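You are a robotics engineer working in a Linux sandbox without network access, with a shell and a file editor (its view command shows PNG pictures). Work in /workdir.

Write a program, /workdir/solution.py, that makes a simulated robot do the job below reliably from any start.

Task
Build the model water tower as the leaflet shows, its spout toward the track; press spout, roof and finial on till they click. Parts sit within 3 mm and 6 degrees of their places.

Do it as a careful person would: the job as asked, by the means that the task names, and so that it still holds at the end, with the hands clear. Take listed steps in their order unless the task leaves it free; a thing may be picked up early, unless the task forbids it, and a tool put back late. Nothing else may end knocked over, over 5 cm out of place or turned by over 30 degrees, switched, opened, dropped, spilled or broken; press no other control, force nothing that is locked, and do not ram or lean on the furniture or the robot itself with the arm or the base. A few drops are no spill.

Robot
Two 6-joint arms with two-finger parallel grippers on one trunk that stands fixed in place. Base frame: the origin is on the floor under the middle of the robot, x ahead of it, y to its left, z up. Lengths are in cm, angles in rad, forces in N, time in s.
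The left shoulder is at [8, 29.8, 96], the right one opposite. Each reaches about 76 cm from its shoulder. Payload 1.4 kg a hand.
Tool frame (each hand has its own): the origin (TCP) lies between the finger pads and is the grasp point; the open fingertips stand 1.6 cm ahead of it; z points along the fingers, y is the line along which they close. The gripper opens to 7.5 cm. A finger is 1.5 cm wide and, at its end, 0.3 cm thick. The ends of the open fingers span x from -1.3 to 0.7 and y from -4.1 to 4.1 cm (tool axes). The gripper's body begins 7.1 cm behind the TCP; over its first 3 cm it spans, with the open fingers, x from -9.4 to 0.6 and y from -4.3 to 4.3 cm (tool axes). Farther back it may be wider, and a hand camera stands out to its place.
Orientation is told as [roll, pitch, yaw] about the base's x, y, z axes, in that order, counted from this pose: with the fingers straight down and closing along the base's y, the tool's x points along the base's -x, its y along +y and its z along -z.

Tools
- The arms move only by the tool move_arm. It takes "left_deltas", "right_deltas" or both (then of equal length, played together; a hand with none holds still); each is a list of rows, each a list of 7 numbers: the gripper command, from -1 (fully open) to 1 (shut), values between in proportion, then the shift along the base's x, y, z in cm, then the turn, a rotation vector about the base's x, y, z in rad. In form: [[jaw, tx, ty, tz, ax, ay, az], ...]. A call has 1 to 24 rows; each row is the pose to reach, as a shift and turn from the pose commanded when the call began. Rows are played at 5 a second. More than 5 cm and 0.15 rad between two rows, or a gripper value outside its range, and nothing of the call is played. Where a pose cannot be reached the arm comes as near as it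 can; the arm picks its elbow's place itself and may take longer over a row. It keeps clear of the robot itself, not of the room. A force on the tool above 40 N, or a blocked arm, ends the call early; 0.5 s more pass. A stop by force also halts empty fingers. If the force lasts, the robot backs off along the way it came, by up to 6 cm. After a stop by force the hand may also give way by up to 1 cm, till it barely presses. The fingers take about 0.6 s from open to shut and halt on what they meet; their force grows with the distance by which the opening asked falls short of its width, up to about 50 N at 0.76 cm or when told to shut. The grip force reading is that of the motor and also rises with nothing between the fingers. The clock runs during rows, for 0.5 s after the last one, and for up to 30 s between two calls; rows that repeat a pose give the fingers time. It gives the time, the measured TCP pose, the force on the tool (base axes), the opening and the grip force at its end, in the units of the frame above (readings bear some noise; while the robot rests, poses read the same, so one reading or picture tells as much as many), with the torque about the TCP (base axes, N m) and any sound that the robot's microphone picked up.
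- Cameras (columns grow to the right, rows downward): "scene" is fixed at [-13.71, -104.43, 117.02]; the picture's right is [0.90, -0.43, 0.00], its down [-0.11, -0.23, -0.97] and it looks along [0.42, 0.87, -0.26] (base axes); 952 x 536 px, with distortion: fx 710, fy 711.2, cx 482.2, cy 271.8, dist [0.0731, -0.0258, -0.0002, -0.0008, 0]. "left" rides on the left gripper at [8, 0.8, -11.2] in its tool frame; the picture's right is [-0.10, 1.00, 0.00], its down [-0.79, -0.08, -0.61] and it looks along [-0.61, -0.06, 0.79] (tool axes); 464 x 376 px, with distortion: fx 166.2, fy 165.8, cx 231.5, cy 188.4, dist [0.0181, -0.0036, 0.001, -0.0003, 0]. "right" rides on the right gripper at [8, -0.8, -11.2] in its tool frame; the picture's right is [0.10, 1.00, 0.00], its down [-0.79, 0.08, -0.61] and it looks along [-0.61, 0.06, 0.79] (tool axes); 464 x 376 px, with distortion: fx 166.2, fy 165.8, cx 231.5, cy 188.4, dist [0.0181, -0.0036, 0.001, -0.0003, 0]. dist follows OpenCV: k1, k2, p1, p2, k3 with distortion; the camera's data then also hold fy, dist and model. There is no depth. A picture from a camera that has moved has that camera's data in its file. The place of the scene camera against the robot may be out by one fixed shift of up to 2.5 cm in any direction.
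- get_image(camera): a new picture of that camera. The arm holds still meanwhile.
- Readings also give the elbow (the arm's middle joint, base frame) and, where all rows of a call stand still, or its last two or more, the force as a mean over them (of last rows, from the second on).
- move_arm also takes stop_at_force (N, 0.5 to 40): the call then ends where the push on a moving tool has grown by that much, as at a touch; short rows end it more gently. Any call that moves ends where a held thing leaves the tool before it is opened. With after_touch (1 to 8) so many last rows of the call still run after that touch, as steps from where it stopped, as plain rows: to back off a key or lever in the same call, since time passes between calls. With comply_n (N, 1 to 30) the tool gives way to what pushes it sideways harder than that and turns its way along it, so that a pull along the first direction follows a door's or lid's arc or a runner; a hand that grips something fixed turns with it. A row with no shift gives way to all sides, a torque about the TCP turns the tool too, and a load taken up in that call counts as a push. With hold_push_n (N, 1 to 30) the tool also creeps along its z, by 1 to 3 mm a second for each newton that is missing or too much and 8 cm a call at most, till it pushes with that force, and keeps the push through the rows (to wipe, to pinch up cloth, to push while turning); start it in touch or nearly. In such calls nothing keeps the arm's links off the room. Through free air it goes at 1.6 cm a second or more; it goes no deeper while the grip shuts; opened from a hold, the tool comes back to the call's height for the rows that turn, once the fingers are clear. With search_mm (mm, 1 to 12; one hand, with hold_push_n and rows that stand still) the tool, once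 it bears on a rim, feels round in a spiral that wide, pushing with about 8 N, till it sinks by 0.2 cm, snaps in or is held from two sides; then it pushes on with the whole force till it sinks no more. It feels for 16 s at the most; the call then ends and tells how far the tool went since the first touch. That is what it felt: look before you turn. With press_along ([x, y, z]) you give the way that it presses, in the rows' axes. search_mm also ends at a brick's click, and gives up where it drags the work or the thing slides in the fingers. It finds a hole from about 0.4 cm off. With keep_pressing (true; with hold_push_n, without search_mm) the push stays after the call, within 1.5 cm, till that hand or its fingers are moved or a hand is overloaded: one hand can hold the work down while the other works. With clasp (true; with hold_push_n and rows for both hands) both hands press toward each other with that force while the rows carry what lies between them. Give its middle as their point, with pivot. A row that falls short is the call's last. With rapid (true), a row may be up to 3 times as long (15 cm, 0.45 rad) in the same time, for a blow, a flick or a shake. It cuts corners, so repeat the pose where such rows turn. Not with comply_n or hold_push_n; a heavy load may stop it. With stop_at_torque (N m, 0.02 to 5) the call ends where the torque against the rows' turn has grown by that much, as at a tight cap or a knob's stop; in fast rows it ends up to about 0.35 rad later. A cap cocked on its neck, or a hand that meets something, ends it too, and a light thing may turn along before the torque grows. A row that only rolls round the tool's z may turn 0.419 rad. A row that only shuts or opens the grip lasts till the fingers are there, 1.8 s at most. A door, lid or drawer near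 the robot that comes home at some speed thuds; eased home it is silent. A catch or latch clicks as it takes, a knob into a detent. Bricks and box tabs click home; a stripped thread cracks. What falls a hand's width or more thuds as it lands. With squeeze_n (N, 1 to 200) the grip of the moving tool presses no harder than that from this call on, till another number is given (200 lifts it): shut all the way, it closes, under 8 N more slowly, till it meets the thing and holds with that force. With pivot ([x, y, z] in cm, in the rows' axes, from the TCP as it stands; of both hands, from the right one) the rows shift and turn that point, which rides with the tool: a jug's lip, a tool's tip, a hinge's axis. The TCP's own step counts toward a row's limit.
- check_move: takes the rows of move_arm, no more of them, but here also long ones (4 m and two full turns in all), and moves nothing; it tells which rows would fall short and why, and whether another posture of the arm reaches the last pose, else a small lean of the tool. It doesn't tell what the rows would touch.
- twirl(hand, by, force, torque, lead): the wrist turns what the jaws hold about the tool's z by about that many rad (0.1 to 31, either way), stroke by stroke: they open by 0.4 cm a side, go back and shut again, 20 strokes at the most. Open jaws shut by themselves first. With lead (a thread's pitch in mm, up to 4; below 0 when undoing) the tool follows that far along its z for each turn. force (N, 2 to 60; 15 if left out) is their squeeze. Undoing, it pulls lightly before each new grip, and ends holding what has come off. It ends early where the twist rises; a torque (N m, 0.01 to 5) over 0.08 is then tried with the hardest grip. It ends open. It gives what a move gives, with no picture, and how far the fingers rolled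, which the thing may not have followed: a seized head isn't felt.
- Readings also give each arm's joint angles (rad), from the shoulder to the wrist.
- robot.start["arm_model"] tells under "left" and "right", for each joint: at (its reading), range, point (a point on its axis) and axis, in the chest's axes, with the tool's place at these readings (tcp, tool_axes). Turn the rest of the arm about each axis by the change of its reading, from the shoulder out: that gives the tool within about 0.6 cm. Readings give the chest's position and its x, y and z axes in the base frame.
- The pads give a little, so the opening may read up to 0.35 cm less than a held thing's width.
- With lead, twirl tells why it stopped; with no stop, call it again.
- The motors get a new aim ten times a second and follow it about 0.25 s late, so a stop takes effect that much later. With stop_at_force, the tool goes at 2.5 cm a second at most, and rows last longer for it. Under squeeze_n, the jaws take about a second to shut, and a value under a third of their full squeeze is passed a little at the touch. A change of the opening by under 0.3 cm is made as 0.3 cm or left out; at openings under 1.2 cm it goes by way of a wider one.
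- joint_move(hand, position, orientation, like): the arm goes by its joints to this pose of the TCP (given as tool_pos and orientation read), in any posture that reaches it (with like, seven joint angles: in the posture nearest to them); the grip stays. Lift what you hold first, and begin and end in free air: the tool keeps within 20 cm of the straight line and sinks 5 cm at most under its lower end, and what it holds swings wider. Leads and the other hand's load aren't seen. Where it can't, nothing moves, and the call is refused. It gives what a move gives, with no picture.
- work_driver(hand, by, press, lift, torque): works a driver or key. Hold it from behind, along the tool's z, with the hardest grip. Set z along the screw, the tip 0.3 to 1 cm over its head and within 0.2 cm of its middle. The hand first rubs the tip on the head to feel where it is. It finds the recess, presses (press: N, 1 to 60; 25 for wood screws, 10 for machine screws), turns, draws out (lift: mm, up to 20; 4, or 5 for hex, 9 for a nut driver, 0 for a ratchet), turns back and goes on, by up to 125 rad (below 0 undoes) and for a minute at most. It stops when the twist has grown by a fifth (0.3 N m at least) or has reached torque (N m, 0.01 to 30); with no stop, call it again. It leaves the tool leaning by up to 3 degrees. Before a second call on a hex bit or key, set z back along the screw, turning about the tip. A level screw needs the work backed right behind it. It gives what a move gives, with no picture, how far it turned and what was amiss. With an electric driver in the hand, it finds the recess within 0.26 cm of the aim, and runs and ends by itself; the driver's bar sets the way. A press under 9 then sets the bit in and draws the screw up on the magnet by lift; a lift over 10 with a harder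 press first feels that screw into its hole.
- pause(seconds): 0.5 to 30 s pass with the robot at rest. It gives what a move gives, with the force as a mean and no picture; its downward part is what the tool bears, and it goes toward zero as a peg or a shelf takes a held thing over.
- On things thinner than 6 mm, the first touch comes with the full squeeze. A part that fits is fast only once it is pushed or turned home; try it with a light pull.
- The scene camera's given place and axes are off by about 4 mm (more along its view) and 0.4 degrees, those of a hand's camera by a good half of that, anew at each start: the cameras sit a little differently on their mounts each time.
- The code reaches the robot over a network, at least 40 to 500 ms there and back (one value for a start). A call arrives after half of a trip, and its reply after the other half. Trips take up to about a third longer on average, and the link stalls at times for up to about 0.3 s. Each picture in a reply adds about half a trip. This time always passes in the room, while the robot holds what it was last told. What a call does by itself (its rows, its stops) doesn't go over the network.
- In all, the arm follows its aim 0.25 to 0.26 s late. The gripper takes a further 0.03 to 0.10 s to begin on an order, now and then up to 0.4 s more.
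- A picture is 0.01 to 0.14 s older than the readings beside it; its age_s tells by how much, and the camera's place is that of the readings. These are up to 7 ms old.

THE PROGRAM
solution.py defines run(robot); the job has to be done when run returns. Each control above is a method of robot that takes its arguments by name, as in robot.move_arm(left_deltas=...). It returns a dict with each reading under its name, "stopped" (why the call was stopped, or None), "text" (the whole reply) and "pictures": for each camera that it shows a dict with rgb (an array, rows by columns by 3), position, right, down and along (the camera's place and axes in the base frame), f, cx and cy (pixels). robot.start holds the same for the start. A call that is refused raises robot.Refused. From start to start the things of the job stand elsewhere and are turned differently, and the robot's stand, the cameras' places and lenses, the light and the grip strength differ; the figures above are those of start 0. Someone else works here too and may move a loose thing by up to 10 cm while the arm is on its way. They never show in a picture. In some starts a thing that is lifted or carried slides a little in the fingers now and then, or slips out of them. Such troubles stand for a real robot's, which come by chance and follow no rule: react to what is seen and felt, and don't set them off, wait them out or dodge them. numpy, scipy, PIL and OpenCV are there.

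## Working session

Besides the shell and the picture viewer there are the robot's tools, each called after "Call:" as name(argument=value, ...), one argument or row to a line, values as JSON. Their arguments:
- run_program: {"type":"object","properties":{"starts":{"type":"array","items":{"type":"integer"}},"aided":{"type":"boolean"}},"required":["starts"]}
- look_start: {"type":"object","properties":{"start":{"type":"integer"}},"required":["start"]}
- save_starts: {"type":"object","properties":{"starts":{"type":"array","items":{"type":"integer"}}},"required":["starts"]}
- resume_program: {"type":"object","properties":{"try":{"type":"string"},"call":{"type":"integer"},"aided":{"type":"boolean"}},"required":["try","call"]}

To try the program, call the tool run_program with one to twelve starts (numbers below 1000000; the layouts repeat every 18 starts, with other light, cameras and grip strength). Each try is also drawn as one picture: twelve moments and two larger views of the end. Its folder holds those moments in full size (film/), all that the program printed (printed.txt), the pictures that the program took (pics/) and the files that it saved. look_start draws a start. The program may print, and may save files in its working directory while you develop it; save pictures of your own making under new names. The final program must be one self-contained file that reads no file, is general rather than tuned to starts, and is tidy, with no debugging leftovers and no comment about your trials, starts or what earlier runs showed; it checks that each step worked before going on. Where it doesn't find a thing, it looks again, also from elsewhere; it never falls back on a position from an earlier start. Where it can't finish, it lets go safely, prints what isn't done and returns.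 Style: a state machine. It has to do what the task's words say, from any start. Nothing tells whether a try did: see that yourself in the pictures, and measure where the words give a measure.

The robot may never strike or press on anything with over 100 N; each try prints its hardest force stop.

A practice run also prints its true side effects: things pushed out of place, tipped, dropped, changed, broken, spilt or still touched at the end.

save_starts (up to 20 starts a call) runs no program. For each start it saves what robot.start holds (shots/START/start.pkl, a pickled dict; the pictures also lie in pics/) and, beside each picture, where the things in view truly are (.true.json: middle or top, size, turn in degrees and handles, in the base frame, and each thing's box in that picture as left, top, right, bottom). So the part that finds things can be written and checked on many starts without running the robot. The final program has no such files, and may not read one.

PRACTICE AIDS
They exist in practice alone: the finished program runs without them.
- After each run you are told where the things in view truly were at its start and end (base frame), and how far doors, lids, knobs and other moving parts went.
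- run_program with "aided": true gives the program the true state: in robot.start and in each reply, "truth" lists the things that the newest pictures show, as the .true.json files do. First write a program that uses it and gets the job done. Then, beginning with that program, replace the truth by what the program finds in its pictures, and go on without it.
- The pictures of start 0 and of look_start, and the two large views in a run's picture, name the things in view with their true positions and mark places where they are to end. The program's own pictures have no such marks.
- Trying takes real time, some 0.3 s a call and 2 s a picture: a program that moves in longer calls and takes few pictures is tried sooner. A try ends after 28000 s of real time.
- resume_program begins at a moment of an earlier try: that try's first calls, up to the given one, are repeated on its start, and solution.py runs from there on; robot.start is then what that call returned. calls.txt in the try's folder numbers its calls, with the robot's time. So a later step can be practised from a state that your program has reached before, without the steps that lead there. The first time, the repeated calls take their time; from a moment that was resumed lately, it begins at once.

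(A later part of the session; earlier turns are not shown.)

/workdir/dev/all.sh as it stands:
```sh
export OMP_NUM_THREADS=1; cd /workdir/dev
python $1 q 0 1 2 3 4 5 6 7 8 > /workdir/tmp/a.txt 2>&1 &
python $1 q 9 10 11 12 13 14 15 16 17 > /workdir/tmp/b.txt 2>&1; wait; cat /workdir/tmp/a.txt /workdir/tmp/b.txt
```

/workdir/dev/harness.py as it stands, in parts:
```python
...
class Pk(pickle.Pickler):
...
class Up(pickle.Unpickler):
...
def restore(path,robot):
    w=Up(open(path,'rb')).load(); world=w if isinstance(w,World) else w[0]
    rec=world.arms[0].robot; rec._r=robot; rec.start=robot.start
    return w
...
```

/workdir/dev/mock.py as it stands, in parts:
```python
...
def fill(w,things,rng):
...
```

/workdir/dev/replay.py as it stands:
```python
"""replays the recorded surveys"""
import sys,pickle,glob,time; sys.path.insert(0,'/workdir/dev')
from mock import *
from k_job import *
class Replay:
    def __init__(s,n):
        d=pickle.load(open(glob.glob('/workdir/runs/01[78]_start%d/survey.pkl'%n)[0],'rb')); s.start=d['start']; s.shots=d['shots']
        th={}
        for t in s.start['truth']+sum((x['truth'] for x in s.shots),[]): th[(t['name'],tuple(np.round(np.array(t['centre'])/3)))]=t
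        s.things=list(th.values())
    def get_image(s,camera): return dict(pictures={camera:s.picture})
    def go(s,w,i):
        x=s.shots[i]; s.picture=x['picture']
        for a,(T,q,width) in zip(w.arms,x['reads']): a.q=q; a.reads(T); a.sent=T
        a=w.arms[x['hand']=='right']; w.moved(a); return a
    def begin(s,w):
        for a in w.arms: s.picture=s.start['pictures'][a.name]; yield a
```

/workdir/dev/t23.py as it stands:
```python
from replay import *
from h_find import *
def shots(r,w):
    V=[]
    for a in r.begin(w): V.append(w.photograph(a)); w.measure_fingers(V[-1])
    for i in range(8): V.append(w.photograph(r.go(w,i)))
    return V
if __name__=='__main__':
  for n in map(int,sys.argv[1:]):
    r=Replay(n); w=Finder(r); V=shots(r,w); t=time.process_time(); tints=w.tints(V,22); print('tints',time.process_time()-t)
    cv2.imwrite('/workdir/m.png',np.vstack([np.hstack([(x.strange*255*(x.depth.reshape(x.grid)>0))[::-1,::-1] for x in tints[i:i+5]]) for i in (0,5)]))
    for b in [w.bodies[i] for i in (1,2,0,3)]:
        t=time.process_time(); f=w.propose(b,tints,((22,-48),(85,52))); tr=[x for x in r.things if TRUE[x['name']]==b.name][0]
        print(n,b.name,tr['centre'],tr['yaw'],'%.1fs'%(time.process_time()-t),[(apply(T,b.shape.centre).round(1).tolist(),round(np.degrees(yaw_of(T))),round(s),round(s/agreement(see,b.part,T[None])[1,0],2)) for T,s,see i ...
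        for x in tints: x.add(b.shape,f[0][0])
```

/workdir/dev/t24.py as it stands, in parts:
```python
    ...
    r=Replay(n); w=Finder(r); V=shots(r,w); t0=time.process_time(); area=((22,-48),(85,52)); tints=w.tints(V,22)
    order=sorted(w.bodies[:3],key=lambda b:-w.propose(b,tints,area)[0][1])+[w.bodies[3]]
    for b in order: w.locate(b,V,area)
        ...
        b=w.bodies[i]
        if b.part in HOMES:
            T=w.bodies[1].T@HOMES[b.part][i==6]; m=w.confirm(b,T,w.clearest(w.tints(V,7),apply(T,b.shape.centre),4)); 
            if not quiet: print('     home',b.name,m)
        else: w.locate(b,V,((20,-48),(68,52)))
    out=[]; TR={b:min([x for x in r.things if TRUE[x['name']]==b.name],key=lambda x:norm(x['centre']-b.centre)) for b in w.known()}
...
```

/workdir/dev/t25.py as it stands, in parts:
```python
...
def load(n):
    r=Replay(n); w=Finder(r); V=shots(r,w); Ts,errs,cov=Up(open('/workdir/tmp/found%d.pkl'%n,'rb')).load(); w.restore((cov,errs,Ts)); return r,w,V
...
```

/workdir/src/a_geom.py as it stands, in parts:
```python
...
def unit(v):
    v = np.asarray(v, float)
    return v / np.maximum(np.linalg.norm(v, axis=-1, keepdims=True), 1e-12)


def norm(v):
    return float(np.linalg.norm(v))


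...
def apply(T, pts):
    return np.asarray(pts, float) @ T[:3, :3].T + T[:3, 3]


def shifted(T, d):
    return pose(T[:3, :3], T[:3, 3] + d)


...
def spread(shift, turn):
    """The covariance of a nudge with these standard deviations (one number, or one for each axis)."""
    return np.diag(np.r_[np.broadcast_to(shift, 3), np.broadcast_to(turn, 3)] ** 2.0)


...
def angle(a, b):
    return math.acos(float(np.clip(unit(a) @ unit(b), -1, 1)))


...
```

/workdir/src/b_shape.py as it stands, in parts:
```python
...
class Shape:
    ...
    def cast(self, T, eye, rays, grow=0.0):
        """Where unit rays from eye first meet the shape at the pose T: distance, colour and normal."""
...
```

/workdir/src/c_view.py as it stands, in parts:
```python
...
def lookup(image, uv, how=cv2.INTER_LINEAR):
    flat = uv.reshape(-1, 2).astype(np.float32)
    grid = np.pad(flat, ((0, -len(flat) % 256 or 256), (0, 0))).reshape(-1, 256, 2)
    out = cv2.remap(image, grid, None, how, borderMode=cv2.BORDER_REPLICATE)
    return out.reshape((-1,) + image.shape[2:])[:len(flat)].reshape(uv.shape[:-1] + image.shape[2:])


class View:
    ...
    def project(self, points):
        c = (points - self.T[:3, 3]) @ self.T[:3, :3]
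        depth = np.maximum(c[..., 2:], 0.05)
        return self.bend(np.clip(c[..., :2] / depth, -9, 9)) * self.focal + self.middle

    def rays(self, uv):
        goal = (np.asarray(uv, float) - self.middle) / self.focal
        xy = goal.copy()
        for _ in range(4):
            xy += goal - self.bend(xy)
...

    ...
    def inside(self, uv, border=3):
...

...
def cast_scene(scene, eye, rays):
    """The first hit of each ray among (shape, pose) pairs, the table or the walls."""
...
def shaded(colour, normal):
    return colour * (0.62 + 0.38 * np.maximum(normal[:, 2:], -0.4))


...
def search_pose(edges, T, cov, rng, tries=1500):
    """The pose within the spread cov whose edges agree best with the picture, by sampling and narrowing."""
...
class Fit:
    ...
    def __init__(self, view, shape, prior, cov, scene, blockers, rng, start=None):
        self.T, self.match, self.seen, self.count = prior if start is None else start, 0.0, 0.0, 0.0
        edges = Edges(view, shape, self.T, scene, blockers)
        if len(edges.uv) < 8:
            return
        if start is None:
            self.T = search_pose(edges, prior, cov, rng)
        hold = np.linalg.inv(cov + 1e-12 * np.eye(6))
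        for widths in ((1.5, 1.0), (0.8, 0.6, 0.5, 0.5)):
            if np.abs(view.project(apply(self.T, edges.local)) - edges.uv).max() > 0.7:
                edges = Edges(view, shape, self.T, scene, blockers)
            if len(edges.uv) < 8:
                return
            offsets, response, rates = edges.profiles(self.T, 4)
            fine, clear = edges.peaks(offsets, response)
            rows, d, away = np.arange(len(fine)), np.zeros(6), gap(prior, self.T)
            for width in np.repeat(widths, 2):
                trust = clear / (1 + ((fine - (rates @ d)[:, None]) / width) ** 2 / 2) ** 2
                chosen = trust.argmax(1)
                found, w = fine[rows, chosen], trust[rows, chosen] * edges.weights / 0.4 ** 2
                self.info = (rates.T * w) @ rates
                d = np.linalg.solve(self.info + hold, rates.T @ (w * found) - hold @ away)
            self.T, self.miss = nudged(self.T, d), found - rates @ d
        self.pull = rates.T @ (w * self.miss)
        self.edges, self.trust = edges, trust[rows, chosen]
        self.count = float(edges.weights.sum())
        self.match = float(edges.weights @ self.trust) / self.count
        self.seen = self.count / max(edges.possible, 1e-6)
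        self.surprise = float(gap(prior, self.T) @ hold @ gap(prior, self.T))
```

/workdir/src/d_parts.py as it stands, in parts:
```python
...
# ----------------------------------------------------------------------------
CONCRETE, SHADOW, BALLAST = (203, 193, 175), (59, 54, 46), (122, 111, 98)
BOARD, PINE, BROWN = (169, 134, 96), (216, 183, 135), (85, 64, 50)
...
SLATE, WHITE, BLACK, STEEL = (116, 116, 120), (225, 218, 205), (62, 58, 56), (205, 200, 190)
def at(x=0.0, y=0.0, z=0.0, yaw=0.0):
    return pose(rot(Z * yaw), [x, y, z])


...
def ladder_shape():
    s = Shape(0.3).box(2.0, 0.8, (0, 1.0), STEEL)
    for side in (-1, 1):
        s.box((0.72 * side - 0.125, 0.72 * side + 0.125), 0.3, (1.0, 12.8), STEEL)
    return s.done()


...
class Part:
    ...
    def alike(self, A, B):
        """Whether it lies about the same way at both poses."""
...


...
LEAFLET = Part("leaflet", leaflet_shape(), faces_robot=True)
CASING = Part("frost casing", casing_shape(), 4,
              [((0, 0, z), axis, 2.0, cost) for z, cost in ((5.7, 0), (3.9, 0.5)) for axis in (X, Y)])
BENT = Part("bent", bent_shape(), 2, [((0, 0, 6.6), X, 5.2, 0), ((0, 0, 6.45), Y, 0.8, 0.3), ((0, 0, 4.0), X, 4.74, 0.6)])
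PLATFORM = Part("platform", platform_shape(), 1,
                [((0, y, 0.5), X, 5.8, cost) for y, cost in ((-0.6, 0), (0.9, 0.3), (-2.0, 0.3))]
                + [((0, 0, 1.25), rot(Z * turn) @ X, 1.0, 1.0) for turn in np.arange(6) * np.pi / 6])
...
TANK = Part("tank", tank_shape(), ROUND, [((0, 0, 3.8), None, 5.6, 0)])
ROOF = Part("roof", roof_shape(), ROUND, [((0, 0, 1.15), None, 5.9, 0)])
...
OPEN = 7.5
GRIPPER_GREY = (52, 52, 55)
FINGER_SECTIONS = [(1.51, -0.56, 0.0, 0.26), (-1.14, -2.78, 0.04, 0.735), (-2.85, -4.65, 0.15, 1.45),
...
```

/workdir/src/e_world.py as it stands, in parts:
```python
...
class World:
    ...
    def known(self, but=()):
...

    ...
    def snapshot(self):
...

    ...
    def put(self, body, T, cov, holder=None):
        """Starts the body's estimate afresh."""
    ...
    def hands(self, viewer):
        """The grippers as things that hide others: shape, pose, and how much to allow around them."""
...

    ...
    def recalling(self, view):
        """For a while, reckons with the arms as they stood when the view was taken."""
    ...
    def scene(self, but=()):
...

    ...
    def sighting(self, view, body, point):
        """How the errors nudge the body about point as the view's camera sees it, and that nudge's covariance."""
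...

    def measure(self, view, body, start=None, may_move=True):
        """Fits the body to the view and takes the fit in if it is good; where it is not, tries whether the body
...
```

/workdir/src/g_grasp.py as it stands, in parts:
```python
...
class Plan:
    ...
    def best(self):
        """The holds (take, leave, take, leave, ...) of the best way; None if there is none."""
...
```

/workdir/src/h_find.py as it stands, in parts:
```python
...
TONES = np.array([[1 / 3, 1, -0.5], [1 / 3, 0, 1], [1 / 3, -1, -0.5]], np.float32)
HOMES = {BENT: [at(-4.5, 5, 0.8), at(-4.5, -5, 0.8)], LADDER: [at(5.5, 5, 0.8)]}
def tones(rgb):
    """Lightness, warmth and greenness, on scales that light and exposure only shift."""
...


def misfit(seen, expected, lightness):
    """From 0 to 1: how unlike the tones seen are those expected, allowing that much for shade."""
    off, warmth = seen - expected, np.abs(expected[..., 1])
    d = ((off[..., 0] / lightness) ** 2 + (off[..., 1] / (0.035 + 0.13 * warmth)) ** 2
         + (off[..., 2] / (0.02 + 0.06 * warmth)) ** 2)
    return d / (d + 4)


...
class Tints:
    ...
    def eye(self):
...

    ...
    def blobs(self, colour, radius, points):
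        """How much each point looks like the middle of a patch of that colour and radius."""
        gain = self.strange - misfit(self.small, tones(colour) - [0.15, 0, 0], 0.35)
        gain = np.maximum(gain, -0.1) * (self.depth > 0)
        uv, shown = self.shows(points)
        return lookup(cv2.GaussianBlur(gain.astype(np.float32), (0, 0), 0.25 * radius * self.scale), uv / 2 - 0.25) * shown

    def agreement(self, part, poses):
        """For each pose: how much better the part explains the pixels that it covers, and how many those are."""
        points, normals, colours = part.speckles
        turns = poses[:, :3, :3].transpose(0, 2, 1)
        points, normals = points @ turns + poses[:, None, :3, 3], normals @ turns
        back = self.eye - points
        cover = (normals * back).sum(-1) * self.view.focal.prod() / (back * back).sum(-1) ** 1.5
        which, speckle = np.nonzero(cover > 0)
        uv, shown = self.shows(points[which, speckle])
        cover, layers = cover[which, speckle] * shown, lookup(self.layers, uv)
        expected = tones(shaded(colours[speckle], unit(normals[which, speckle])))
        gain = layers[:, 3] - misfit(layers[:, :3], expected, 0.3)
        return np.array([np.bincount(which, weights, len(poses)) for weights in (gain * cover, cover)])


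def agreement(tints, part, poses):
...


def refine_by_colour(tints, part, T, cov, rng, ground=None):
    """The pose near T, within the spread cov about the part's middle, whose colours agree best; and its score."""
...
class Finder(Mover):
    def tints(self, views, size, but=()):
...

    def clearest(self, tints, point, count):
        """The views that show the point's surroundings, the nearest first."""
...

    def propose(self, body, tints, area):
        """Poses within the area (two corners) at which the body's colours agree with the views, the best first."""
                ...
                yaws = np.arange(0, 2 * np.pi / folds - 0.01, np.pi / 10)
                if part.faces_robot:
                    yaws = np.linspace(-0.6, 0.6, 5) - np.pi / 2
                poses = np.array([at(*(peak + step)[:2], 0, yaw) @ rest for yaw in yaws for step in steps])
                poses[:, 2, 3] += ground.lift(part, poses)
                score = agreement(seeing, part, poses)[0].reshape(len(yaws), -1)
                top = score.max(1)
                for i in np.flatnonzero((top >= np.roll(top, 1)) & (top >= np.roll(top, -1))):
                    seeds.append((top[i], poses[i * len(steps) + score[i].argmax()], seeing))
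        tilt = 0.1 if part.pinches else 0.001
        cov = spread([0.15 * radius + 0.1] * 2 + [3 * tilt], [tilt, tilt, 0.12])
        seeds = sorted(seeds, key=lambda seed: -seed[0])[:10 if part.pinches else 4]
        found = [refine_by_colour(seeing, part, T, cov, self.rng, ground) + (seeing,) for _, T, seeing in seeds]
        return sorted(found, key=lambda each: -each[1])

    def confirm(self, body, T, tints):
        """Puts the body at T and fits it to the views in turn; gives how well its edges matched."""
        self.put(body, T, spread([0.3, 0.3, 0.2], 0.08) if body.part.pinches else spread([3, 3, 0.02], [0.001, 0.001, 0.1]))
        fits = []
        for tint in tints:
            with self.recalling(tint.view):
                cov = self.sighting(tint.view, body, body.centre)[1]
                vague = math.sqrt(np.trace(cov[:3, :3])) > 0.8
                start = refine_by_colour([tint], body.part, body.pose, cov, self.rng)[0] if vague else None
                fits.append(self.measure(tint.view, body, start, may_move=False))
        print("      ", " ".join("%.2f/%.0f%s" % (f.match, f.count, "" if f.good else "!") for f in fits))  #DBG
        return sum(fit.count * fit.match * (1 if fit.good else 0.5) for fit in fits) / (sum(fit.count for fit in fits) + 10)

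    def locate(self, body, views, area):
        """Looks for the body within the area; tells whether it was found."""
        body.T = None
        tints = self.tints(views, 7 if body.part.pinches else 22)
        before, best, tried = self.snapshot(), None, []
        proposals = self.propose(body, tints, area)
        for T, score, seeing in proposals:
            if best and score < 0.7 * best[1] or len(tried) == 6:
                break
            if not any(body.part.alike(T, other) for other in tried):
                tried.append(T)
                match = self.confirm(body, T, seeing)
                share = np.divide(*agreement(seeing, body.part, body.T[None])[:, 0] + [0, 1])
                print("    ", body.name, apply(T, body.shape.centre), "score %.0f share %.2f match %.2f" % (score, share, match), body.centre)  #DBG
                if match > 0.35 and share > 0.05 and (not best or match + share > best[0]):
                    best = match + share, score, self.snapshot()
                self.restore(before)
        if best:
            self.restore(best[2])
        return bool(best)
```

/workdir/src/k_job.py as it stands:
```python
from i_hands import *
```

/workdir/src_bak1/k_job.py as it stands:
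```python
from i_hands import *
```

```bash
cd /workdir/dev; export OMP_NUM_THREADS=1; (python t24.py 3 2>&1 | head -24 > ../tmp/a.txt &  python t24.py 0 | head -70 > ../tmp/b.txt; wait); cat ../tmp/a.txt ../tmp/b.txt; python t25.py 0:7 1:7 0:10 0:8 1:8 1:9 9:4
```

```text
       0.20/62! 0.45/125 0.26/207! 0.47/216 0.40/76! 0.43/114 0.64/84
     tank rack [36.43 22.85 72.8 ] score 24715 share 0.69 match 0.35 [36.65 23.3  72.8 ]
       0.18/58! 0.44/185 0.37/113! 0.54/152 0.46/170 0.63/203 0.84/56
     tank rack [ 34.92 -27.89  72.8 ] score 20775 share 0.60 match 0.47 [ 35.51 -27.98  72.8 ]
       0.13/137! 0.09/255! 0.11/251! 0.25/152! 0.30/313! 0.34/187! 0.29/168! 0.34/70!
     trestle rack [36.48 23.14 72.8 ] score 21478 share 0.62 match 0.11 [36.48 23.14 72.8 ]
       0.71/247 0.79/260 0.79/258 0.83/331 0.61/250 0.73/238 0.71/179 0.72/222 0.68/148
     footing [43.41 -7.1  72.99] score 19929 share 0.58 match 0.73 [43.93 -6.91 72.99]
       0.14/224! 0.12/302! 0.33/276! 0.19/384! 0.14/251! 0.33/243! 0.30/203! 0.40/251! 0.42/153
     footing [42.98 -7.25 72.99] score 15641 share 0.44 match 0.14 [42.74 -6.49 72.99]
       0.27/253! 0.11/288! 0.18/305! 0.12/350! 0.16/278! 0.30/264! 0.14/201! 0.42/224 0.55/115
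     footing [42.35 -7.15 72.99] score 14695 share 0.38 match 0.14 [43.39 -8.46 72.99]
       0.37/274! 0.40/270! 0.75/210 0.67/271 0.34/301! 0.40/304! 0.39/223! 0.57/209 0.32/190!
     footing [42.39 -7.01 72.99] score 14190 share 0.39 match 0.33 [40.49 -7.08 72.99]
       0.29/74! 0.57/94 0.68/71 0.65/131! 0.59/78
     leaflet [64.63 -3.53 85.22] score 22538 share 0.51 match 0.44 [65.23 -4.29 85.21]
       0.71/157 0.66/69 0.68/124
     tank [43.39 26.96 74.58] score 2045 share 0.52 match 0.67 [43.39 26.99 74.91]
       0.55/96 0.65/45 0.63/77
     tank [43.36 27.22 74.59] score 1536 share 0.44 match 0.57 [43.47 27.22 74.46]
       0.18/95! 0.26/47! 0.51/77
     tank [43.63 27.38 74.73] score 1464 share 0.50 match 0.23 [43.59 27.35 74.62]
Traceback (most recent call last):
  File "/workdir/dev/t24.py", line 13, in <module>
       0.51/229 0.48/222 0.51/221! 0.24/188! 0.72/311 0.27/149! 0.66/308 0.63/229
0:7 platform [42.  38.1 74.2] [([42.6, 38.4, 73.0], [-0.0, -0.0, -1.0], 657), ([42.5, 38.3, 73.4], [0.0, -0.0, -1.0], 598), ([42.5, 38.1, 74.3], [0.0, -0.1, 1.0], 566), ([42.3, 38.4, 73.6], [0.0, -0.0, 1.0], 520), ([43.1, 38.1, 73.9], [0.1, 0.0, 1.0], 451), ([42.4, 38.4, 74.0], [-0.0, -0.0, 1.0], 411), ([42.8, 38.3, 73.4], [0.0, 0.0, -1.0], 369), ([42.5, 38.3, 73.5], [-0.0, -0.0, 1.0], 351), ([43.4, 38.2, 73.1], [-0.1, -0.1, -1.0], 294), ([41.2, 37.7, 75.6], [0.9, 0.0, -0.4], 239)]
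1:7 platform [40.9 41.6 73.6] [([39.8, 40.7, 72.7], [-0.0, -0.0, -1.0], 1550), ([40.1, 41.0, 72.6], [0.1, -0.0, -1.0], 1492), ([39.6, 40.9, 73.5], [0.2, 0.1, 1.0], 1350), ([39.6, 41.1, 73.6], [-0.1, -0.1, 1.0], 1332), ([38.8, 41.0, 74.7], [-0.9, -0.0, -0.3], 1287), ([38.8, 40.6, 74.6], [0.9, -0.0, -0.4], 1256), ([38.8, 41.0, 73.1], [-0.1, 0.0, 1.0], 1200), ([39.3, 40.7, 72.8], [-0.0, 0.0, 1.0], 1199), ([38.7, 39.9, 76.2], [-0.0, 1.0, -0.2], 1184), ([39.4, 41.5, 72.9], [0.1, -0.0, 1.0], 1174)]
0:10 roof [37.9 26.2 74.3] [([37.2, 26.2, 73.3], [-0.6, -0.1, -0.8], 1080), ([37.5, 26.2, 73.4], [-0.6, -0.1, -0.8], 1043), ([37.0, 25.8, 73.4], [-0.6, -0.1, -0.8], 1021), ([36.8, 26.7, 73.2], [-0.5, -0.2, -0.8], 992), ([36.6, 26.6, 73.4], [-0.5, -0.1, -0.8], 991), ([36.8, 26.1, 72.7], [-0.0, -0.0, -1.0], 978), ([36.3, 26.2, 73.4], [-0.5, -0.1, -0.9], 972), ([36.8, 26.4, 74.0], [0.1, -0.1, 1.0], 908), ([35.6, 26.3, 75.0], [0.6, -0.8, 0.3], 793), ([36.4, 27.3, 75.0], [0.5, -0.8, 0.3], 721)]
0:8 spout [53.1 29.2 73.2] [([48.3, 14.0, 72.7], [0.2, 0.7, 0.7], 39), ([48.7, 11.0, 72.5], [0.2, 0.7, 0.7], 38), ([48.1, 12.4, 74.3], [0.3, -1.0, -0.0], 36), ([46.8, 14.9, 73.0], [1.0, -0.0, 0.0], 35), ([53.6, 29.0, 73.1], [1.0, 0.0, 0.1], 32), ([47.8, 15.3, 74.3], [0.2, -1.0, -0.0], 32), ([47.1, 14.3, 72.8], [-1.0, 0.1, -0.0], 31), ([47.3, 11.9, 72.9], [1.0, -0.0, -0.0], 25), ([46.6, 17.8, 72.9], [-1.0, 0.0, 0.0], 23), ([46.5, 17.1, 72.9], [1.0, -0.0, -0.0], 17)]
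1:8 spout [60.3 41.3 72.8] [([46.6, -48.1, 74.1], [0.0, -1.0, 0.1], 84), ([45.1, -47.9, 72.5], [1.0, 0.0, -0.0], 78), ([47.7, -47.1, 72.5], [1.0, 0.1, 0.1], 76), ([45.4, -48.6, 72.6], [-1.0, -0.1, -0.0], 71), ([46.5, -48.9, 72.6], [-1.0, -0.0, 0.0], 70), ([48.1, -47.8, 72.5], [-1.0, -0.0, 0.0], 70), ([46.0, -47.0, 72.5], [-1.0, 0.0, -0.0], 69), ([46.5, -47.9, 74.0], [-0.0, -1.0, -0.0], 69), ([46.6, -47.4, 74.1], [-0.1, -1.0, 0.1], 69), ([46.7, -47.5, 74.0], [-0.0, -1.0, -0.0], 66)]
1:9 tank [61.7 34.2 75.1] [([60.7, 33.4, 75.1], [0.0, 0.0, 1.0], 1294), ([61.0, 33.8, 74.8], [0.0, 0.1, -1.0], 1142), ([61.2, 33.9, 75.2], [-1.0, 0.3, -0.0], 1048), ([60.3, 33.8, 75.5], [-1.0, 0.3, -0.1], 988), ([60.7, 33.4, 75.4], [-1.0, 0.1, -0.1], 981), ([61.0, 33.7, 75.4], [-1.0, 0.1, -0.1], 888), ([60.0, 33.4, 75.4], [-1.0, 0.1, -0.0], 805), ([59.4, 32.8, 76.1], [-1.0, 0.1, 0.0], 751), ([59.4, 32.9, 75.7], [-1.0, 0.1, -0.1], 710), ([62.8, 35.5, 75.1], [-0.9, 0.2, 0.3], 526)]
9:4 frost casing [ 45.9 -24.4  76.1] [([69.3, 0.5, 75.4], [0.1, -0.1, 1.0], 82), ([69.3, 0.6, 75.5], [0.1, 0.0, 1.0], 81), ([69.4, 0.6, 75.4], [-0.0, 0.0, -1.0], 75), ([69.0, 0.8, 75.4], [-0.2, -0.1, -1.0], 65), ([47.8, -23.1, 74.6], [0.1, 1.0, 0.0], -2), ([69.0, 1.1, 74.7], [-0.1, 1.0, -0.3], -44), ([49.7, -27.8, 74.4], [-0.1, 0.9, 0.3], -53), ([48.2, -21.9, 74.6], [0.1, 1.0, -0.0], -75), ([50.1, -27.9, 74.3], [0.0, 1.0, -0.3], -88), ([68.2, 2.0, 73.0], [0.0, 1.0, -0.0], -149)]
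```

View /workdir/m.png

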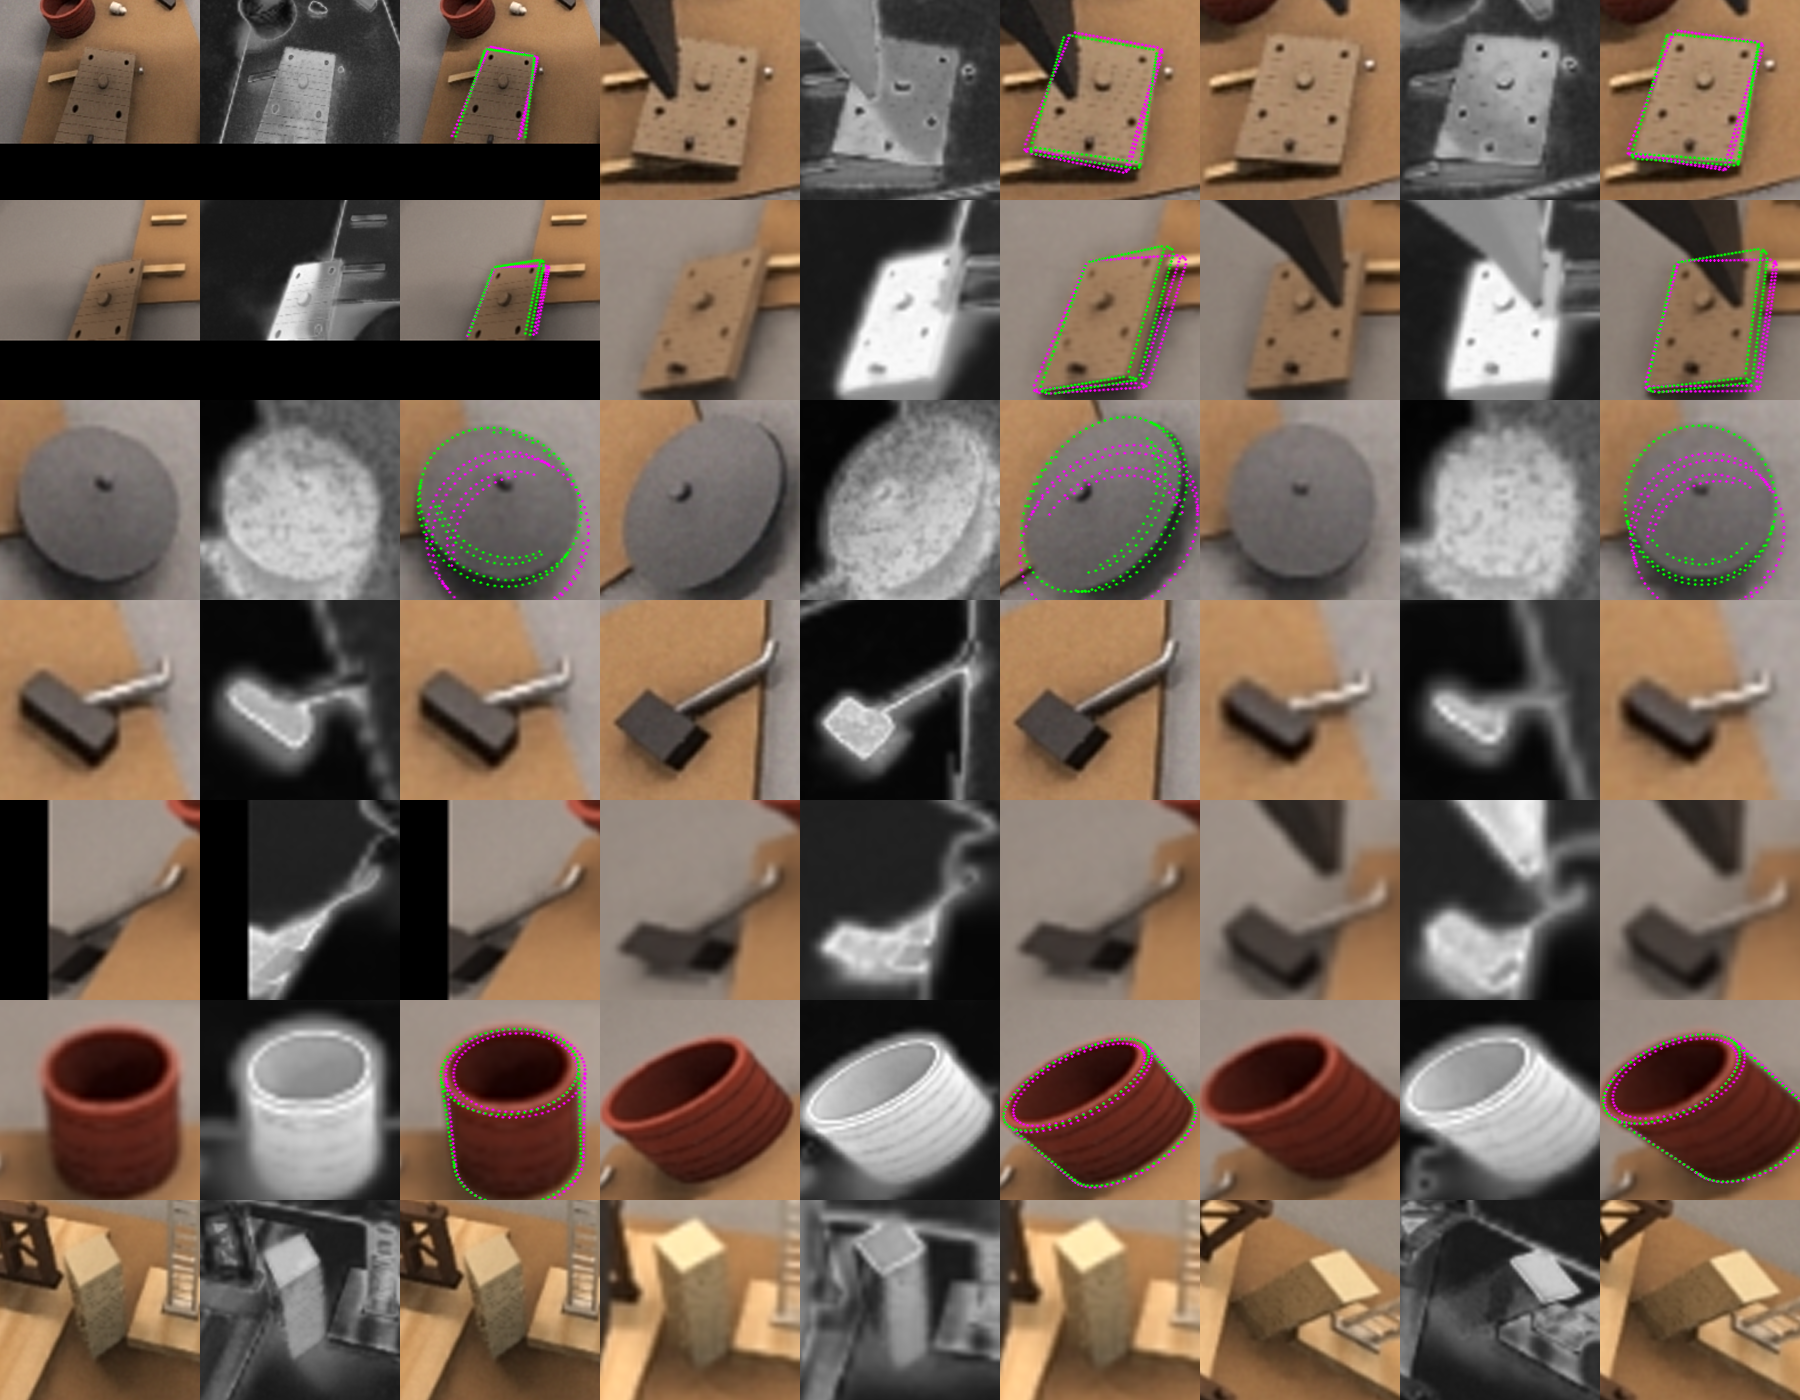

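```bash
cd /workdir/dev; cat > t26.py <<'E'
# reference state from truth
from t23 import *
from harness import Pk
import h_find; h_find.print=lambda *a:None
for n in map(int,[a for a in sys.argv[1:] if a!='q']):
    r=Replay(n); w=Finder(r); V=shots(r,w); fill(w,r.things,np.random.default_rng(0))
    TR={b:min([x for x in r.things if TRUE[x['name']]==b.name] or [None],key=lambda x:x and norm(x['centre']-b.centre)) for b in w.known()}
    loose=[b for b in w.known() if TR[b] and TR[b]['tilt']>0]; saved={b:b.T for b in loose}
    for b in w.known(): w.put(b,b.T,spread(.04,.006) if b.part is not LEAFLET else spread([1,1,.1],[.002,.002,.02]))
    for b in loose: b.T=None
    cal=[w.bodies[0]]+[b for b in w.known() if b.part in (TANK,BENT,PLATFORM,CASING,ROOF)]
    for rnd in range(2):
      for i in (4,9,3,7,8,2,5,6,0,1):
        with w.recalling(V[i]):
            for b in cal[:1 if rnd==0 else 99]:
                f=w.measure(V[i],b,may_move=False) if rnd or V[i].inside(V[i].project(b.centre),30) else None
    out=[]
    for b in sorted(loose,key=lambda b:-b.shape.radius):
        c=np.array(TR[b]['centre']); tints=w.tints(V,7); best=None; snap=w.snapshot()
        for T,s,see in w.propose(b,tints,(c[:2]-3,c[:2]+3))+[(saved[b],0,w.clearest(tints,c,3))]:
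            if abs(np.degrees(angle(T[:3,2],Z))-TR[b]['tilt'])>20: continue
            T=shifted(T,c-apply(T,b.shape.centre)); m=w.confirm(b,T,see)-norm(b.centre-c)*.3
            if best is None or m>best[0]: best=(m,w.snapshot())
            w.restore(snap)
        w.restore(best[1]); out.append('%s %.2f %.2f'%(b.name[-6:],best[0],norm(b.centre-c)))
    ms=[]
    for v in V:
        with w.recalling(v):
            fs=[Fit(v,b.shape,b.T,spread(.15,.01),w.scene([b]),w.hands(v.arm),w.rng) for b in w.bodies[:3]]; ms.append([f.match if f.count>60 else np.nan for f in fs])
    print(n,np.nanmean(ms,0),' | '.join(out),flush=True)
    Pk(open('/workdir/tmp/ref%d.pkl'%n,'wb')).dump(([b.T for b in w.bodies],[a.error for a in w.arms],w.cov))
E
time bash all.sh t26.py
```

```text
0 [0.746 0.714 0.706] atform 0.65 0.10 | casing 0.69 0.07 | spout 0.65 0.18 | finial 0.46 0.17
1 [0.718 0.686 0.673] atform 0.59 0.15 | spout 0.49 0.20 | finial 0.46 0.18
2 [0.799 0.708 0.737] roof 0.53 0.12 | spout 0.60 0.11 | finial 0.46 0.11
3 [0.731 0.731 0.757] atform 0.57 0.13 | roof 0.53 0.10 | spout 0.63 0.09 | finial 0.64 0.09
4 [0.792 0.803 0.776] atform 0.69 0.12 | tank 0.66 0.17 | roof 0.58 0.05 | spout 0.67 0.09 | finial 0.67 0.05
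5 [0.682 0.738 0.692] casing 0.62 0.04 | roof 0.58 0.13 | spout 0.63 0.07 | finial 0.45 0.03
6 [0.743 0.691 0.748] atform 0.60 0.23 | tank 0.62 0.25 | roof 0.53 0.11 | spout 0.62 0.11 | finial 0.56 0.13
7 [0.821 0.757 0.746] atform 0.63 0.15 | tank 0.64 0.20 | roof 0.60 0.10 | spout 0.55 0.09 | finial 0.53 0.04
8 [0.77  0.688 0.768] atform 0.64 0.17 | tank 0.66 0.06 | casing 0.55 0.26 | roof 0.47 0.10 | spout 0.41 0.25 | finial 0.56 0.10
9 [0.799 0.696 0.675] atform 0.61 0.03 | tank 0.60 0.12 | spout 0.64 0.02 | finial 0.64 0.06
10 [0.77  0.688 0.746] atform 0.66 0.11 | roof 0.55 0.08 | spout 0.61 0.12 | finial 0.57 0.07
11 [0.747 0.685 0.624] atform 0.50 0.24 | spout 0.63 0.23 | finial 0.53 0.17
12 [0.631 0.471 0.626] atform 0.61 0.09 | spout 0.62 0.18 | finial 0.63 0.11
13 [0.823 0.695 0.686] tank 0.62 0.16 | roof 0.50 0.11 | spout 0.65 0.12
14 [0.798 0.698 0.755] atform 0.67 0.13 | tank 0.60 0.16 | casing 0.72 0.14 | spout 0.46 0.19 | finial 0.38 0.09
15 [0.655 0.652 0.721] roof 0.56 0.09 | spout 0.61 0.18 | finial 0.44 0.10
16 [0.753 0.714 0.726] atform 0.57 0.11 | casing 0.74 0.10 | spout 0.47 0.15 | finial 0.53 0.08
17 [0.752 0.752 0.742] atform 0.66 0.08 | tank 0.57 0.18 | spout 0.56 0.13 | finial 0.52 0.06
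real	1m4.164s
user	1m59.276s
sys	0m2.591s
```

```bash
cd /workdir/dev; cat > t27.py <<'E'
# colour and edge statistics at the reference poses
from t23 import *
from harness import Up
import collections
C=collections.defaultdict(list); E=collections.defaultdict(list)
for n in range(18):
    r=Replay(n); w=Finder(r); V=shots(r,w); Ts,errs,cov=Up(open('/workdir/tmp/ref%d.pkl'%n,'rb')).load(); w.restore((cov,errs,Ts))
    for t in w.tints(V[2:],7):
        v=t.view; uv=np.mgrid[2:464:2,2:376:2].reshape(2,-1).T.astype(float); rays=v.rays(uv); sc=w.scene()
        d,col,nor=cast_scene(sc,t.eye,rays); img=np.hstack([np.nan_to_num(col),nor[:,2:]*30]).reshape(231,187,4).astype(np.float32)
        flat=((cv2.dilate(img,np.ones((3,3)))-cv2.erode(img,np.ones((3,3)))).max(-1)<8).ravel()|(col==STEEL).all(1)|((col==WHITE).all(1)|(col==BLACK).all(1))&((cv2.dilate(img,np.ones((2,2)))-cv2.erode(img,np.ones((2,2))))[...,:3].max(-1)<8).ravel()
        ok=flat&(lookup(t.depth,uv/2-.25,cv2.INTER_NEAREST)>0)&(d<40); seen=lookup(t.layers,uv)[:,:3]
        own=np.argmin([s.cast(T,t.eye,rays)[0] for s,T in sc],0)
        for i,b in enumerate(w.known()):
            for c in np.unique(b.shape.colours,axis=0):
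                for k,(lo,hi) in enumerate(((.85,1.1),(.4,.85),(-.3,.4))):
                    m=ok&(own==i)&(col==c).all(1)&(nor[:,2]>lo)&(nor[:,2]<=hi)
                    if m.sum()>2: C[b.name,tuple(c),k].append(np.median(seen[m],0))
        with w.recalling(v):
            for b in [w.bodies[i] for i in (1,2,5,6,12,8)]:
                f=Fit(v,b.shape,b.T,spread(.1,.005),w.scene([b]),w.hands(v.arm),w.rng)
                if f.count>30 and f.match>.35 and norm(b.centre-t.eye)<36: E[b.name].append(np.column_stack([f.edges.local,f.trust,f.miss,f.edges.weights]))
Ti=np.linalg.inv(TONES)
for k in sorted(C):
    a=np.array(C[k])
    if len(a)>8: m=np.median(a,0); print('%-14s %-16s nz%d n%3d'%(k[0],tuple(int(x) for x in k[1]),k[2],len(a)),(np.exp(m@Ti)-8).round(),'dL,da,db',m-tones(k[1]),'sd',(np.percentile(a,90,0)-np.percentile(a,10,0))/2.56)
for k in E:
    a=np.vstack(E[k]); print(k,' '.join('z%.1f:%.2f(%d)'%(z,np.average(a[m,3],weights=a[m,5]),a[m,5].sum()/len(E[k])) for z in np.unique(a[:,2].round(2)) for m in [a[:,2].round(2)==z] if a[m,5].sum()/len(E[k])>3))
E
export OMP_NUM_THREADS=1; time python t27.py
```

```text
bent           (85, 64, 50)     nz0 n 65 [116.  90.  73.] dL,da,db [ 0.309 -0.04  -0.001] sd [0.097 0.025 0.006]
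bent           (85, 64, 50)     nz2 n112 [59. 44. 34.] dL,da,db [-0.329 -0.008  0.008] sd [0.145 0.044 0.011]
finial         (225, 218, 205)  nz0 n 46 [242. 236. 221.] dL,da,db [ 0.073 -0.002  0.006] sd [0.045 0.038 0.005]
finial         (225, 218, 205)  nz1 n 36 [206. 199. 185.] dL,da,db [-0.091  0.009  0.003] sd [0.094 0.025 0.005]
finial         (225, 218, 205)  nz2 n 20 [177. 170. 156.] dL,da,db [-0.243  0.033  0.005] sd [0.283 0.049 0.007]
footing        (59, 54, 46)     nz0 n 63 [73. 68. 60.] dL,da,db [ 0.206 -0.049 -0.011] sd [0.149 0.017 0.006]
footing        (122, 111, 98)   nz0 n 91 [125. 114. 100.] dL,da,db [ 0.024  0.005 -0.002] sd [0.071 0.011 0.002]
footing        (203, 193, 175)  nz0 n103 [207. 196. 178.] dL,da,db [0.016 0.001 0.   ] sd [0.059 0.003 0.002]
footing        (203, 193, 175)  nz2 n 73 [76. 74. 68.] dL,da,db [-0.899 -0.035 -0.   ] sd [0.142 0.048 0.004]
frost casing   (215, 200, 162)  nz0 n 49 [253. 240. 199.] dL,da,db [ 0.177 -0.036  0.001] sd [0.059 0.037 0.007]
frost casing   (215, 200, 162)  nz2 n 48 [127. 117.  94.] dL,da,db [-0.505  0.012 -0.001] sd [0.204 0.073 0.006]
ladder         (205, 200, 190)  nz0 n 55 [179. 171. 156.] dL,da,db [-0.158  0.061  0.008] sd [0.111 0.024 0.004]
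ladder         (205, 200, 190)  nz2 n 59 [163. 155. 141.] dL,da,db [-0.25   0.068  0.006] sd [0.064 0.061 0.005]
leaflet        (225, 218, 205)  nz1 n 46 [209. 202. 191.] dL,da,db [-0.071 -0.002 -0.001] sd [0.063 0.018 0.005]
platform       (155, 133, 109)  nz0 n 44 [164. 141. 114.] dL,da,db [0.05  0.011 0.004] sd [0.044 0.008 0.003]
roof           (116, 116, 120)  nz0 n 75 [118. 118. 121.] dL,da,db [0.012 0.007 0.008] sd [0.043 0.008 0.002]
roof           (116, 116, 120)  nz1 n 40 [112. 113. 115.] dL,da,db [-0.033  0.009  0.009] sd [0.058 0.01  0.002]
spout          (62, 58, 56)     nz0 n 47 [82. 79. 78.] dL,da,db [ 0.272 -0.042  0.002] sd [0.152 0.021 0.004]
spout          (62, 58, 56)     nz2 n 32 [44. 38. 34.] dL,da,db [-0.353  0.113  0.002] sd [0.294 0.167 0.013]
spout          (205, 200, 190)  nz0 n 40 [173. 167. 161.] dL,da,db [-0.163 -0.008 -0.011] sd [0.144 0.052 0.004]
spout          (205, 200, 190)  nz1 n 40 [140. 133. 126.] dL,da,db [-0.381  0.029 -0.009] sd [0.118 0.064 0.005]
spout          (205, 200, 190)  nz2 n 26 [110. 102.  94.] dL,da,db [-0.629  0.08  -0.005] sd [0.222 0.099 0.008]
tank           (80, 32, 28)     nz0 n 50 [51. 21. 17.] dL,da,db [-0.373 -0.022  0.054] sd [0.251 0.067 0.026]
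tank           (130, 60, 48)    nz2 n 58 [90. 43. 35.] dL,da,db [-0.3   -0.07   0.006] sd [0.099 0.046 0.01 ]
tank rack      (169, 134, 96)   nz0 n 85 [171. 135.  97.] dL,da,db [ 0.007  0.004 -0.001] sd [0.019 0.003 0.003]
tank rack      (205, 200, 190)  nz0 n 23 [160. 142. 124.] dL,da,db [-0.322  0.165 -0.003] sd [0.181 0.107 0.011]
tank rack      (205, 200, 190)  nz2 n 27 [117.  94.  70.] dL,da,db [-0.721  0.396  0.018] sd [0.22  0.118 0.014]
tank rack      (216, 183, 135)  nz0 n 14 [227. 195. 146.] dL,da,db [ 0.06  -0.027  0.001] sd [0.128 0.044 0.005]
trestle rack   (169, 134, 96)   nz0 n 90 [167. 131.  94.] dL,da,db [-0.017  0.009 -0.002] sd [0.035 0.007 0.004]
trestle rack   (216, 183, 135)  nz0 n 91 [222. 188. 139.] dL,da,db [ 0.027 -0.005 -0.003] sd [0.046 0.015 0.003]
trestle rack   (216, 183, 135)  nz2 n 15 [104.  81.  57.] dL,da,db [-0.75   0.098 -0.014] sd [0.059 0.069 0.013]
tank rack z0.0:0.71(19) z0.6:0.73(71) z1.6:0.85(10)
spout z0.0:0.83(6) z3.0:0.69(7)
bent z1.2:0.45(12) z6.3:0.48(7) z6.9:0.78(25) z7.5:0.33(6)
trestle rack z0.0:0.70(21) z0.6:0.62(108) z1.6:0.83(59)
ladder z1.0:0.53(12) z6.6:0.47(3) z6.9:0.48(3) z7.2:0.42(3) z7.5:0.50(3) z7.8:0.48(3) z8.1:0.43(3) z8.4:0.47(3) z8.7:0.46(3) z9.0:0.43(3) z9.3:0.47(3) z9.6:0.47(3) z9.9:0.43(3) z10.2:0.44(3) z10.5:0.48(3) z10.8:0.44(3) z11.1:0.43(3) z11.3:0.48(3) z11.6:0.43(3) z11.9:0.45(3) z12.2:0.47(3) z12.5:0.36(3) z12.8:0.57(3)
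real	0m32.217s
user	0m31.709s
sys	0m0.620s
```

```bash
cd /workdir; python - <<'E'
def sub(f,a,b,n=1):
    s=open(f).read(); assert a in s,(f,a); open(f,'w').write(s.replace(a,b,n))
f='src/d_parts.py'
s=open(f).read(); i=s.index('CONCRETE, SHADOW'); j=s.index('\n\n\ndef at(')
open(f,'w').write(s[:i]+'''CONCRETE, SHADOW, BALLAST = (207, 196, 178), (70, 65, 57), (125, 114, 100)
BOARD, PINE, BROWN = (170, 134, 96), (222, 188, 139), (116, 90, 73)
CREAM, DECK, RED, DARK_RED = (250, 236, 195), (164, 141, 114), (178, 84, 68), (51, 21, 17)
SLATE, WHITE, BLACK, STEEL = (119, 119, 122), (250, 243, 228), (80, 76, 74), (195, 188, 178)'''+s[j:])
sub(f,'(80, 32, 28)','DARK_RED')
sub(f,'(0, 1.0), STEEL)','(0, 1.0), WHITE)'); sub(f,'(1.0, 12.8), STEEL)','(1.0, 12.8), WHITE)')
sub(f,'GRIPPER_GREY = (52, 52, 55)','GRIPPER_GREY = (64, 64, 66)')
sub('src/c_view.py','(0.62 + 0.38 * np.maximum(normal[:, 2:], -0.4))','(0.5 + 0.5 * np.maximum(normal[:, 2:], -0.3))')
sub('src/c_view.py','''        if start is None:
            self.T = search_pose(edges, prior, cov, rng)
        hold = np.linalg.inv(cov + 1e-12 * np.eye(6))
''','''        hold = np.linalg.inv(cov + 1e-12 * np.eye(6))
        near = cov if start is None else np.linalg.inv(hold + np.linalg.inv(spread(0.5, 0.04)))
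        self.T = search_pose(edges, self.T, near, rng)
''')
f='src/h_find.py'
sub(f,'''def misfit(seen, expected, lightness):
    """From 0 to 1: how unlike the tones seen are those expected, allowing that much for shade."""
    off, warmth = seen - expected, np.abs(expected[..., 1])
    d = ((off[..., 0] / lightness) ** 2 + (off[..., 1] / (0.035 + 0.13 * warmth)) ** 2
         + (off[..., 2] / (0.02 + 0.06 * warmth)) ** 2)
''','''def misfit(seen, expected, shade, cast=0.035):
    """From 0 to 1: how unlike the tones seen are those expected, allowing that much for shade and colour cast."""
    off, cast = seen - expected, cast + 0.1 * np.abs(expected[..., 1])
    d = (off[..., 0] / shade) ** 2 + (off[..., 1] / cast) ** 2 + (2 * off[..., 2] / cast) ** 2
''')
sub(f,'''        expected = tones(shaded(colours[speckle], unit(normals[which, speckle])))
        gain = layers[:, 3] - misfit(layers[:, :3], expected, 0.3)
''','''        facing = unit(normals[which, speckle])
        steep = np.minimum(1 - facing[:, 2], 1)
        gain = layers[:, 3] - misfit(layers[:, :3], tones(shaded(colours[speckle], facing)), 0.22 + 0.15 * steep,
                                     0.035 + 0.05 * steep)
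''')
sub(f,"misfit(self.small, tones(colour) - [0.15, 0, 0], 0.35)","np.minimum(misfit(self.small, tones(colour), 0.25),\n                                         misfit(self.small, tones(np.multiply(colour, 0.5)), 0.3, 0.06))")
s=open(f).read(); i=s.index('        tilt = 0.1 if part'); 
s=s[:i]+'''        tilt = 0.1 if part.pinches else 0.001
        cov = spread([0.15 * radius + 0.1] * 2 + [3 * tilt], [tilt, tilt, 0.12])
        seeds = sorted(seeds, key=lambda seed: -seed[0])[:10 if part.pinches else 4]
        found = [refine_by_colour(seeing, part, T, cov, self.rng, ground) + (seeing,) for _, T, seeing in seeds]
        return sorted(found, key=lambda each: -each[1])

    def confirm(self, body, T, tints):
        """Puts the body at T and fits it to the views in turn.
        Gives the share of its edges that were found, and the weight of evidence in pixels."""
        self.put(body, T, spread([0.3, 0.3, 0.2], 0.08) if body.part.pinches else spread([3, 3, 0.02], [0.001, 0.001, 0.1]))
        fits = []
        for tint in tints:
            with self.recalling(tint.view):
                cov = self.sighting(tint.view, body, body.centre)[1]
                vague = math.sqrt(np.trace(cov[:3, :3])) > 0.8
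                start = refine_by_colour([tint], body.part, body.pose, cov, self.rng)[0] if vague else None
                fits.append(self.measure(tint.view, body, start, may_move=False))
        print("      ", " ".join("%.2f/%.0f%s" % (f.match, f.count, "" if f.good else "!") for f in fits))  #DBG
        found, count = sum(fit.count * fit.match * (1 if fit.good else 0.6) for fit in fits), sum(fit.count for fit in fits)
        return found / (count + 5), found - 0.3 * count

    def locate(self, body, views, area):
        """Looks for the body within the area; tells whether it was found."""
        body.T, part = None, body.part
        tints = self.tints(views, 7 if part.pinches else 22)
        before, best, tried = self.snapshot(), None, []
        for T, score, seeing in self.propose(body, tints, area):
            if best and score < 0.5 * best[1]:
                break
            if not any(part.alike(T, other) for other in tried):
                tried.append(T)
                match, evidence = self.confirm(body, T, seeing)
                gain, cover = agreement(seeing, part, body.T[None])[:, 0]
                merit = (evidence + 0.05 * gain) * (1.15 if T[2, 2] > 0.9 else 1)
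                print("    ", body.name, apply(T, body.shape.centre), T[2, :3], "score %.0f share %.2f match %.2f ev %.0f merit %.0f" % (score, gain / (cover + 1), match, evidence, merit), body.centre)  #DBG
                if match > 0.35 and gain > 0.05 * cover and (not best or merit > best[0]):
                    best = merit, score, self.snapshot()
                self.restore(before)
        if best:
            self.restore(best[2])
        return bool(best)
'''
s=s.replace("seeds.append((top[i], poses","seeds.append((top[i] * (1.3 if rest[2, 2] > 0.9 else 1), poses")
open(f,'w').write(s)
s=open('dev/t24.py').read()
s=s.replace("order=sorted(w.bodies[:3],key=lambda b:-w.propose(b,tints,area)[0][1])+[w.bodies[3]]","w.locate(w.bodies[0],V,area); tints=w.tints(V,22); order=sorted(w.bodies[1:3],key=lambda b:-w.propose(b,tints,area)[0][1])+[w.bodies[3]]")
s=s.replace("        if b.part in HOMES:","        if w.bodies[1].T is None or w.bodies[2].T is None: break\n        if b.part in HOMES:").replace("((20,-48),(68,52))","((20,w.bodies[1].T[1,3]-18),(68,w.bodies[2].T[1,3]+22))")
open('dev/t24.py','w').write(s)
E
time bash dev/all.sh t24.py
```

```text
0 29s dz -5 -7 -3 7 -10 6 4 9 1 | e rack 1.93 t0 y-0 | bent 1.92 t0 y-0 | finial 0.03 t-12 y0 | ladder 1.95 t1 y-16
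1 30s dz -5 -4 1 6 19 -15 -5 -3 -15
2 29s dz -8 -22 -18 6 11 2 -19 20 15 | ladder 0.15 t1 y6
3 29s dz 15 -4 -2 -14 -8 -8 -12 -6 -10 | atform 0.30 t-2 y-0
4 30s dz -8 -9 -5 -26 137 -12 1 -14 8 | spout 1.43 t-0 y0
5 32s dz -6 -18 -14 -24 -9 -11 -142 10 -3 | k rack 0.35 t0 y0 | roof 0.26 t156 y0
6 30s dz -10 -10 -7 10 3 -12 -14 9 1
7 30s dz -0 -7 1 176 -12 -6 -6 -15 6 | atform 47.50 t78 y174 | ladder 0.11 t0 y5
8 29s dz 12 -8 -2 2 32 -9 5 8 -0
9 28s dz -6 -5 -10 -22 -4 -7 -7 2 -5
10 29s dz 4 -7 -10 -17 -56 -15 -14 -2 6 | spout 32.49 t-48 y0 | ladder 0.11 t5 y1
11 16s dz  | e rack NONE | k rack 48.01 t0 y-5 | casing NONE | bent NONE | bent NONE | atform NONE | spout NONE | tank NONE | roof NONE | finial NONE | ladder NONE
12 27s dz 4 -24 -14 -0 -11 -10 1 6 -11 | ladder 0.12 t1 y-5
13 32s dz -11 -6 -3 5 7 -14 2 38 -1
14 31s dz -19 -8 1 2 163 -14 -8 65 -10 | casing 0.21 t-9 y0 | spout 0.85 t6 y0 | tank 0.38 t1 y0 | finial 0.31 t-83 y0
15 19s dz  | e rack NONE | k rack 50.87 t0 y-9 | eaflet 2.19 t0 y-6 | casing NONE | bent NONE | bent NONE | atform NONE | spout NONE | tank NONE | roof NONE | finial NONE | ladder NONE
16 30s dz -0 -20 -5 -13 -9 -8 -16 6 4 | spout 0.13 t-5 y0 | finial 0.14 t-4 y0
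17 28s dz 6 -19 -2 -11 -6 2 -1 -10 -33
real	4m31.440s
user	8m27.735s
sys	0m4.352s
```

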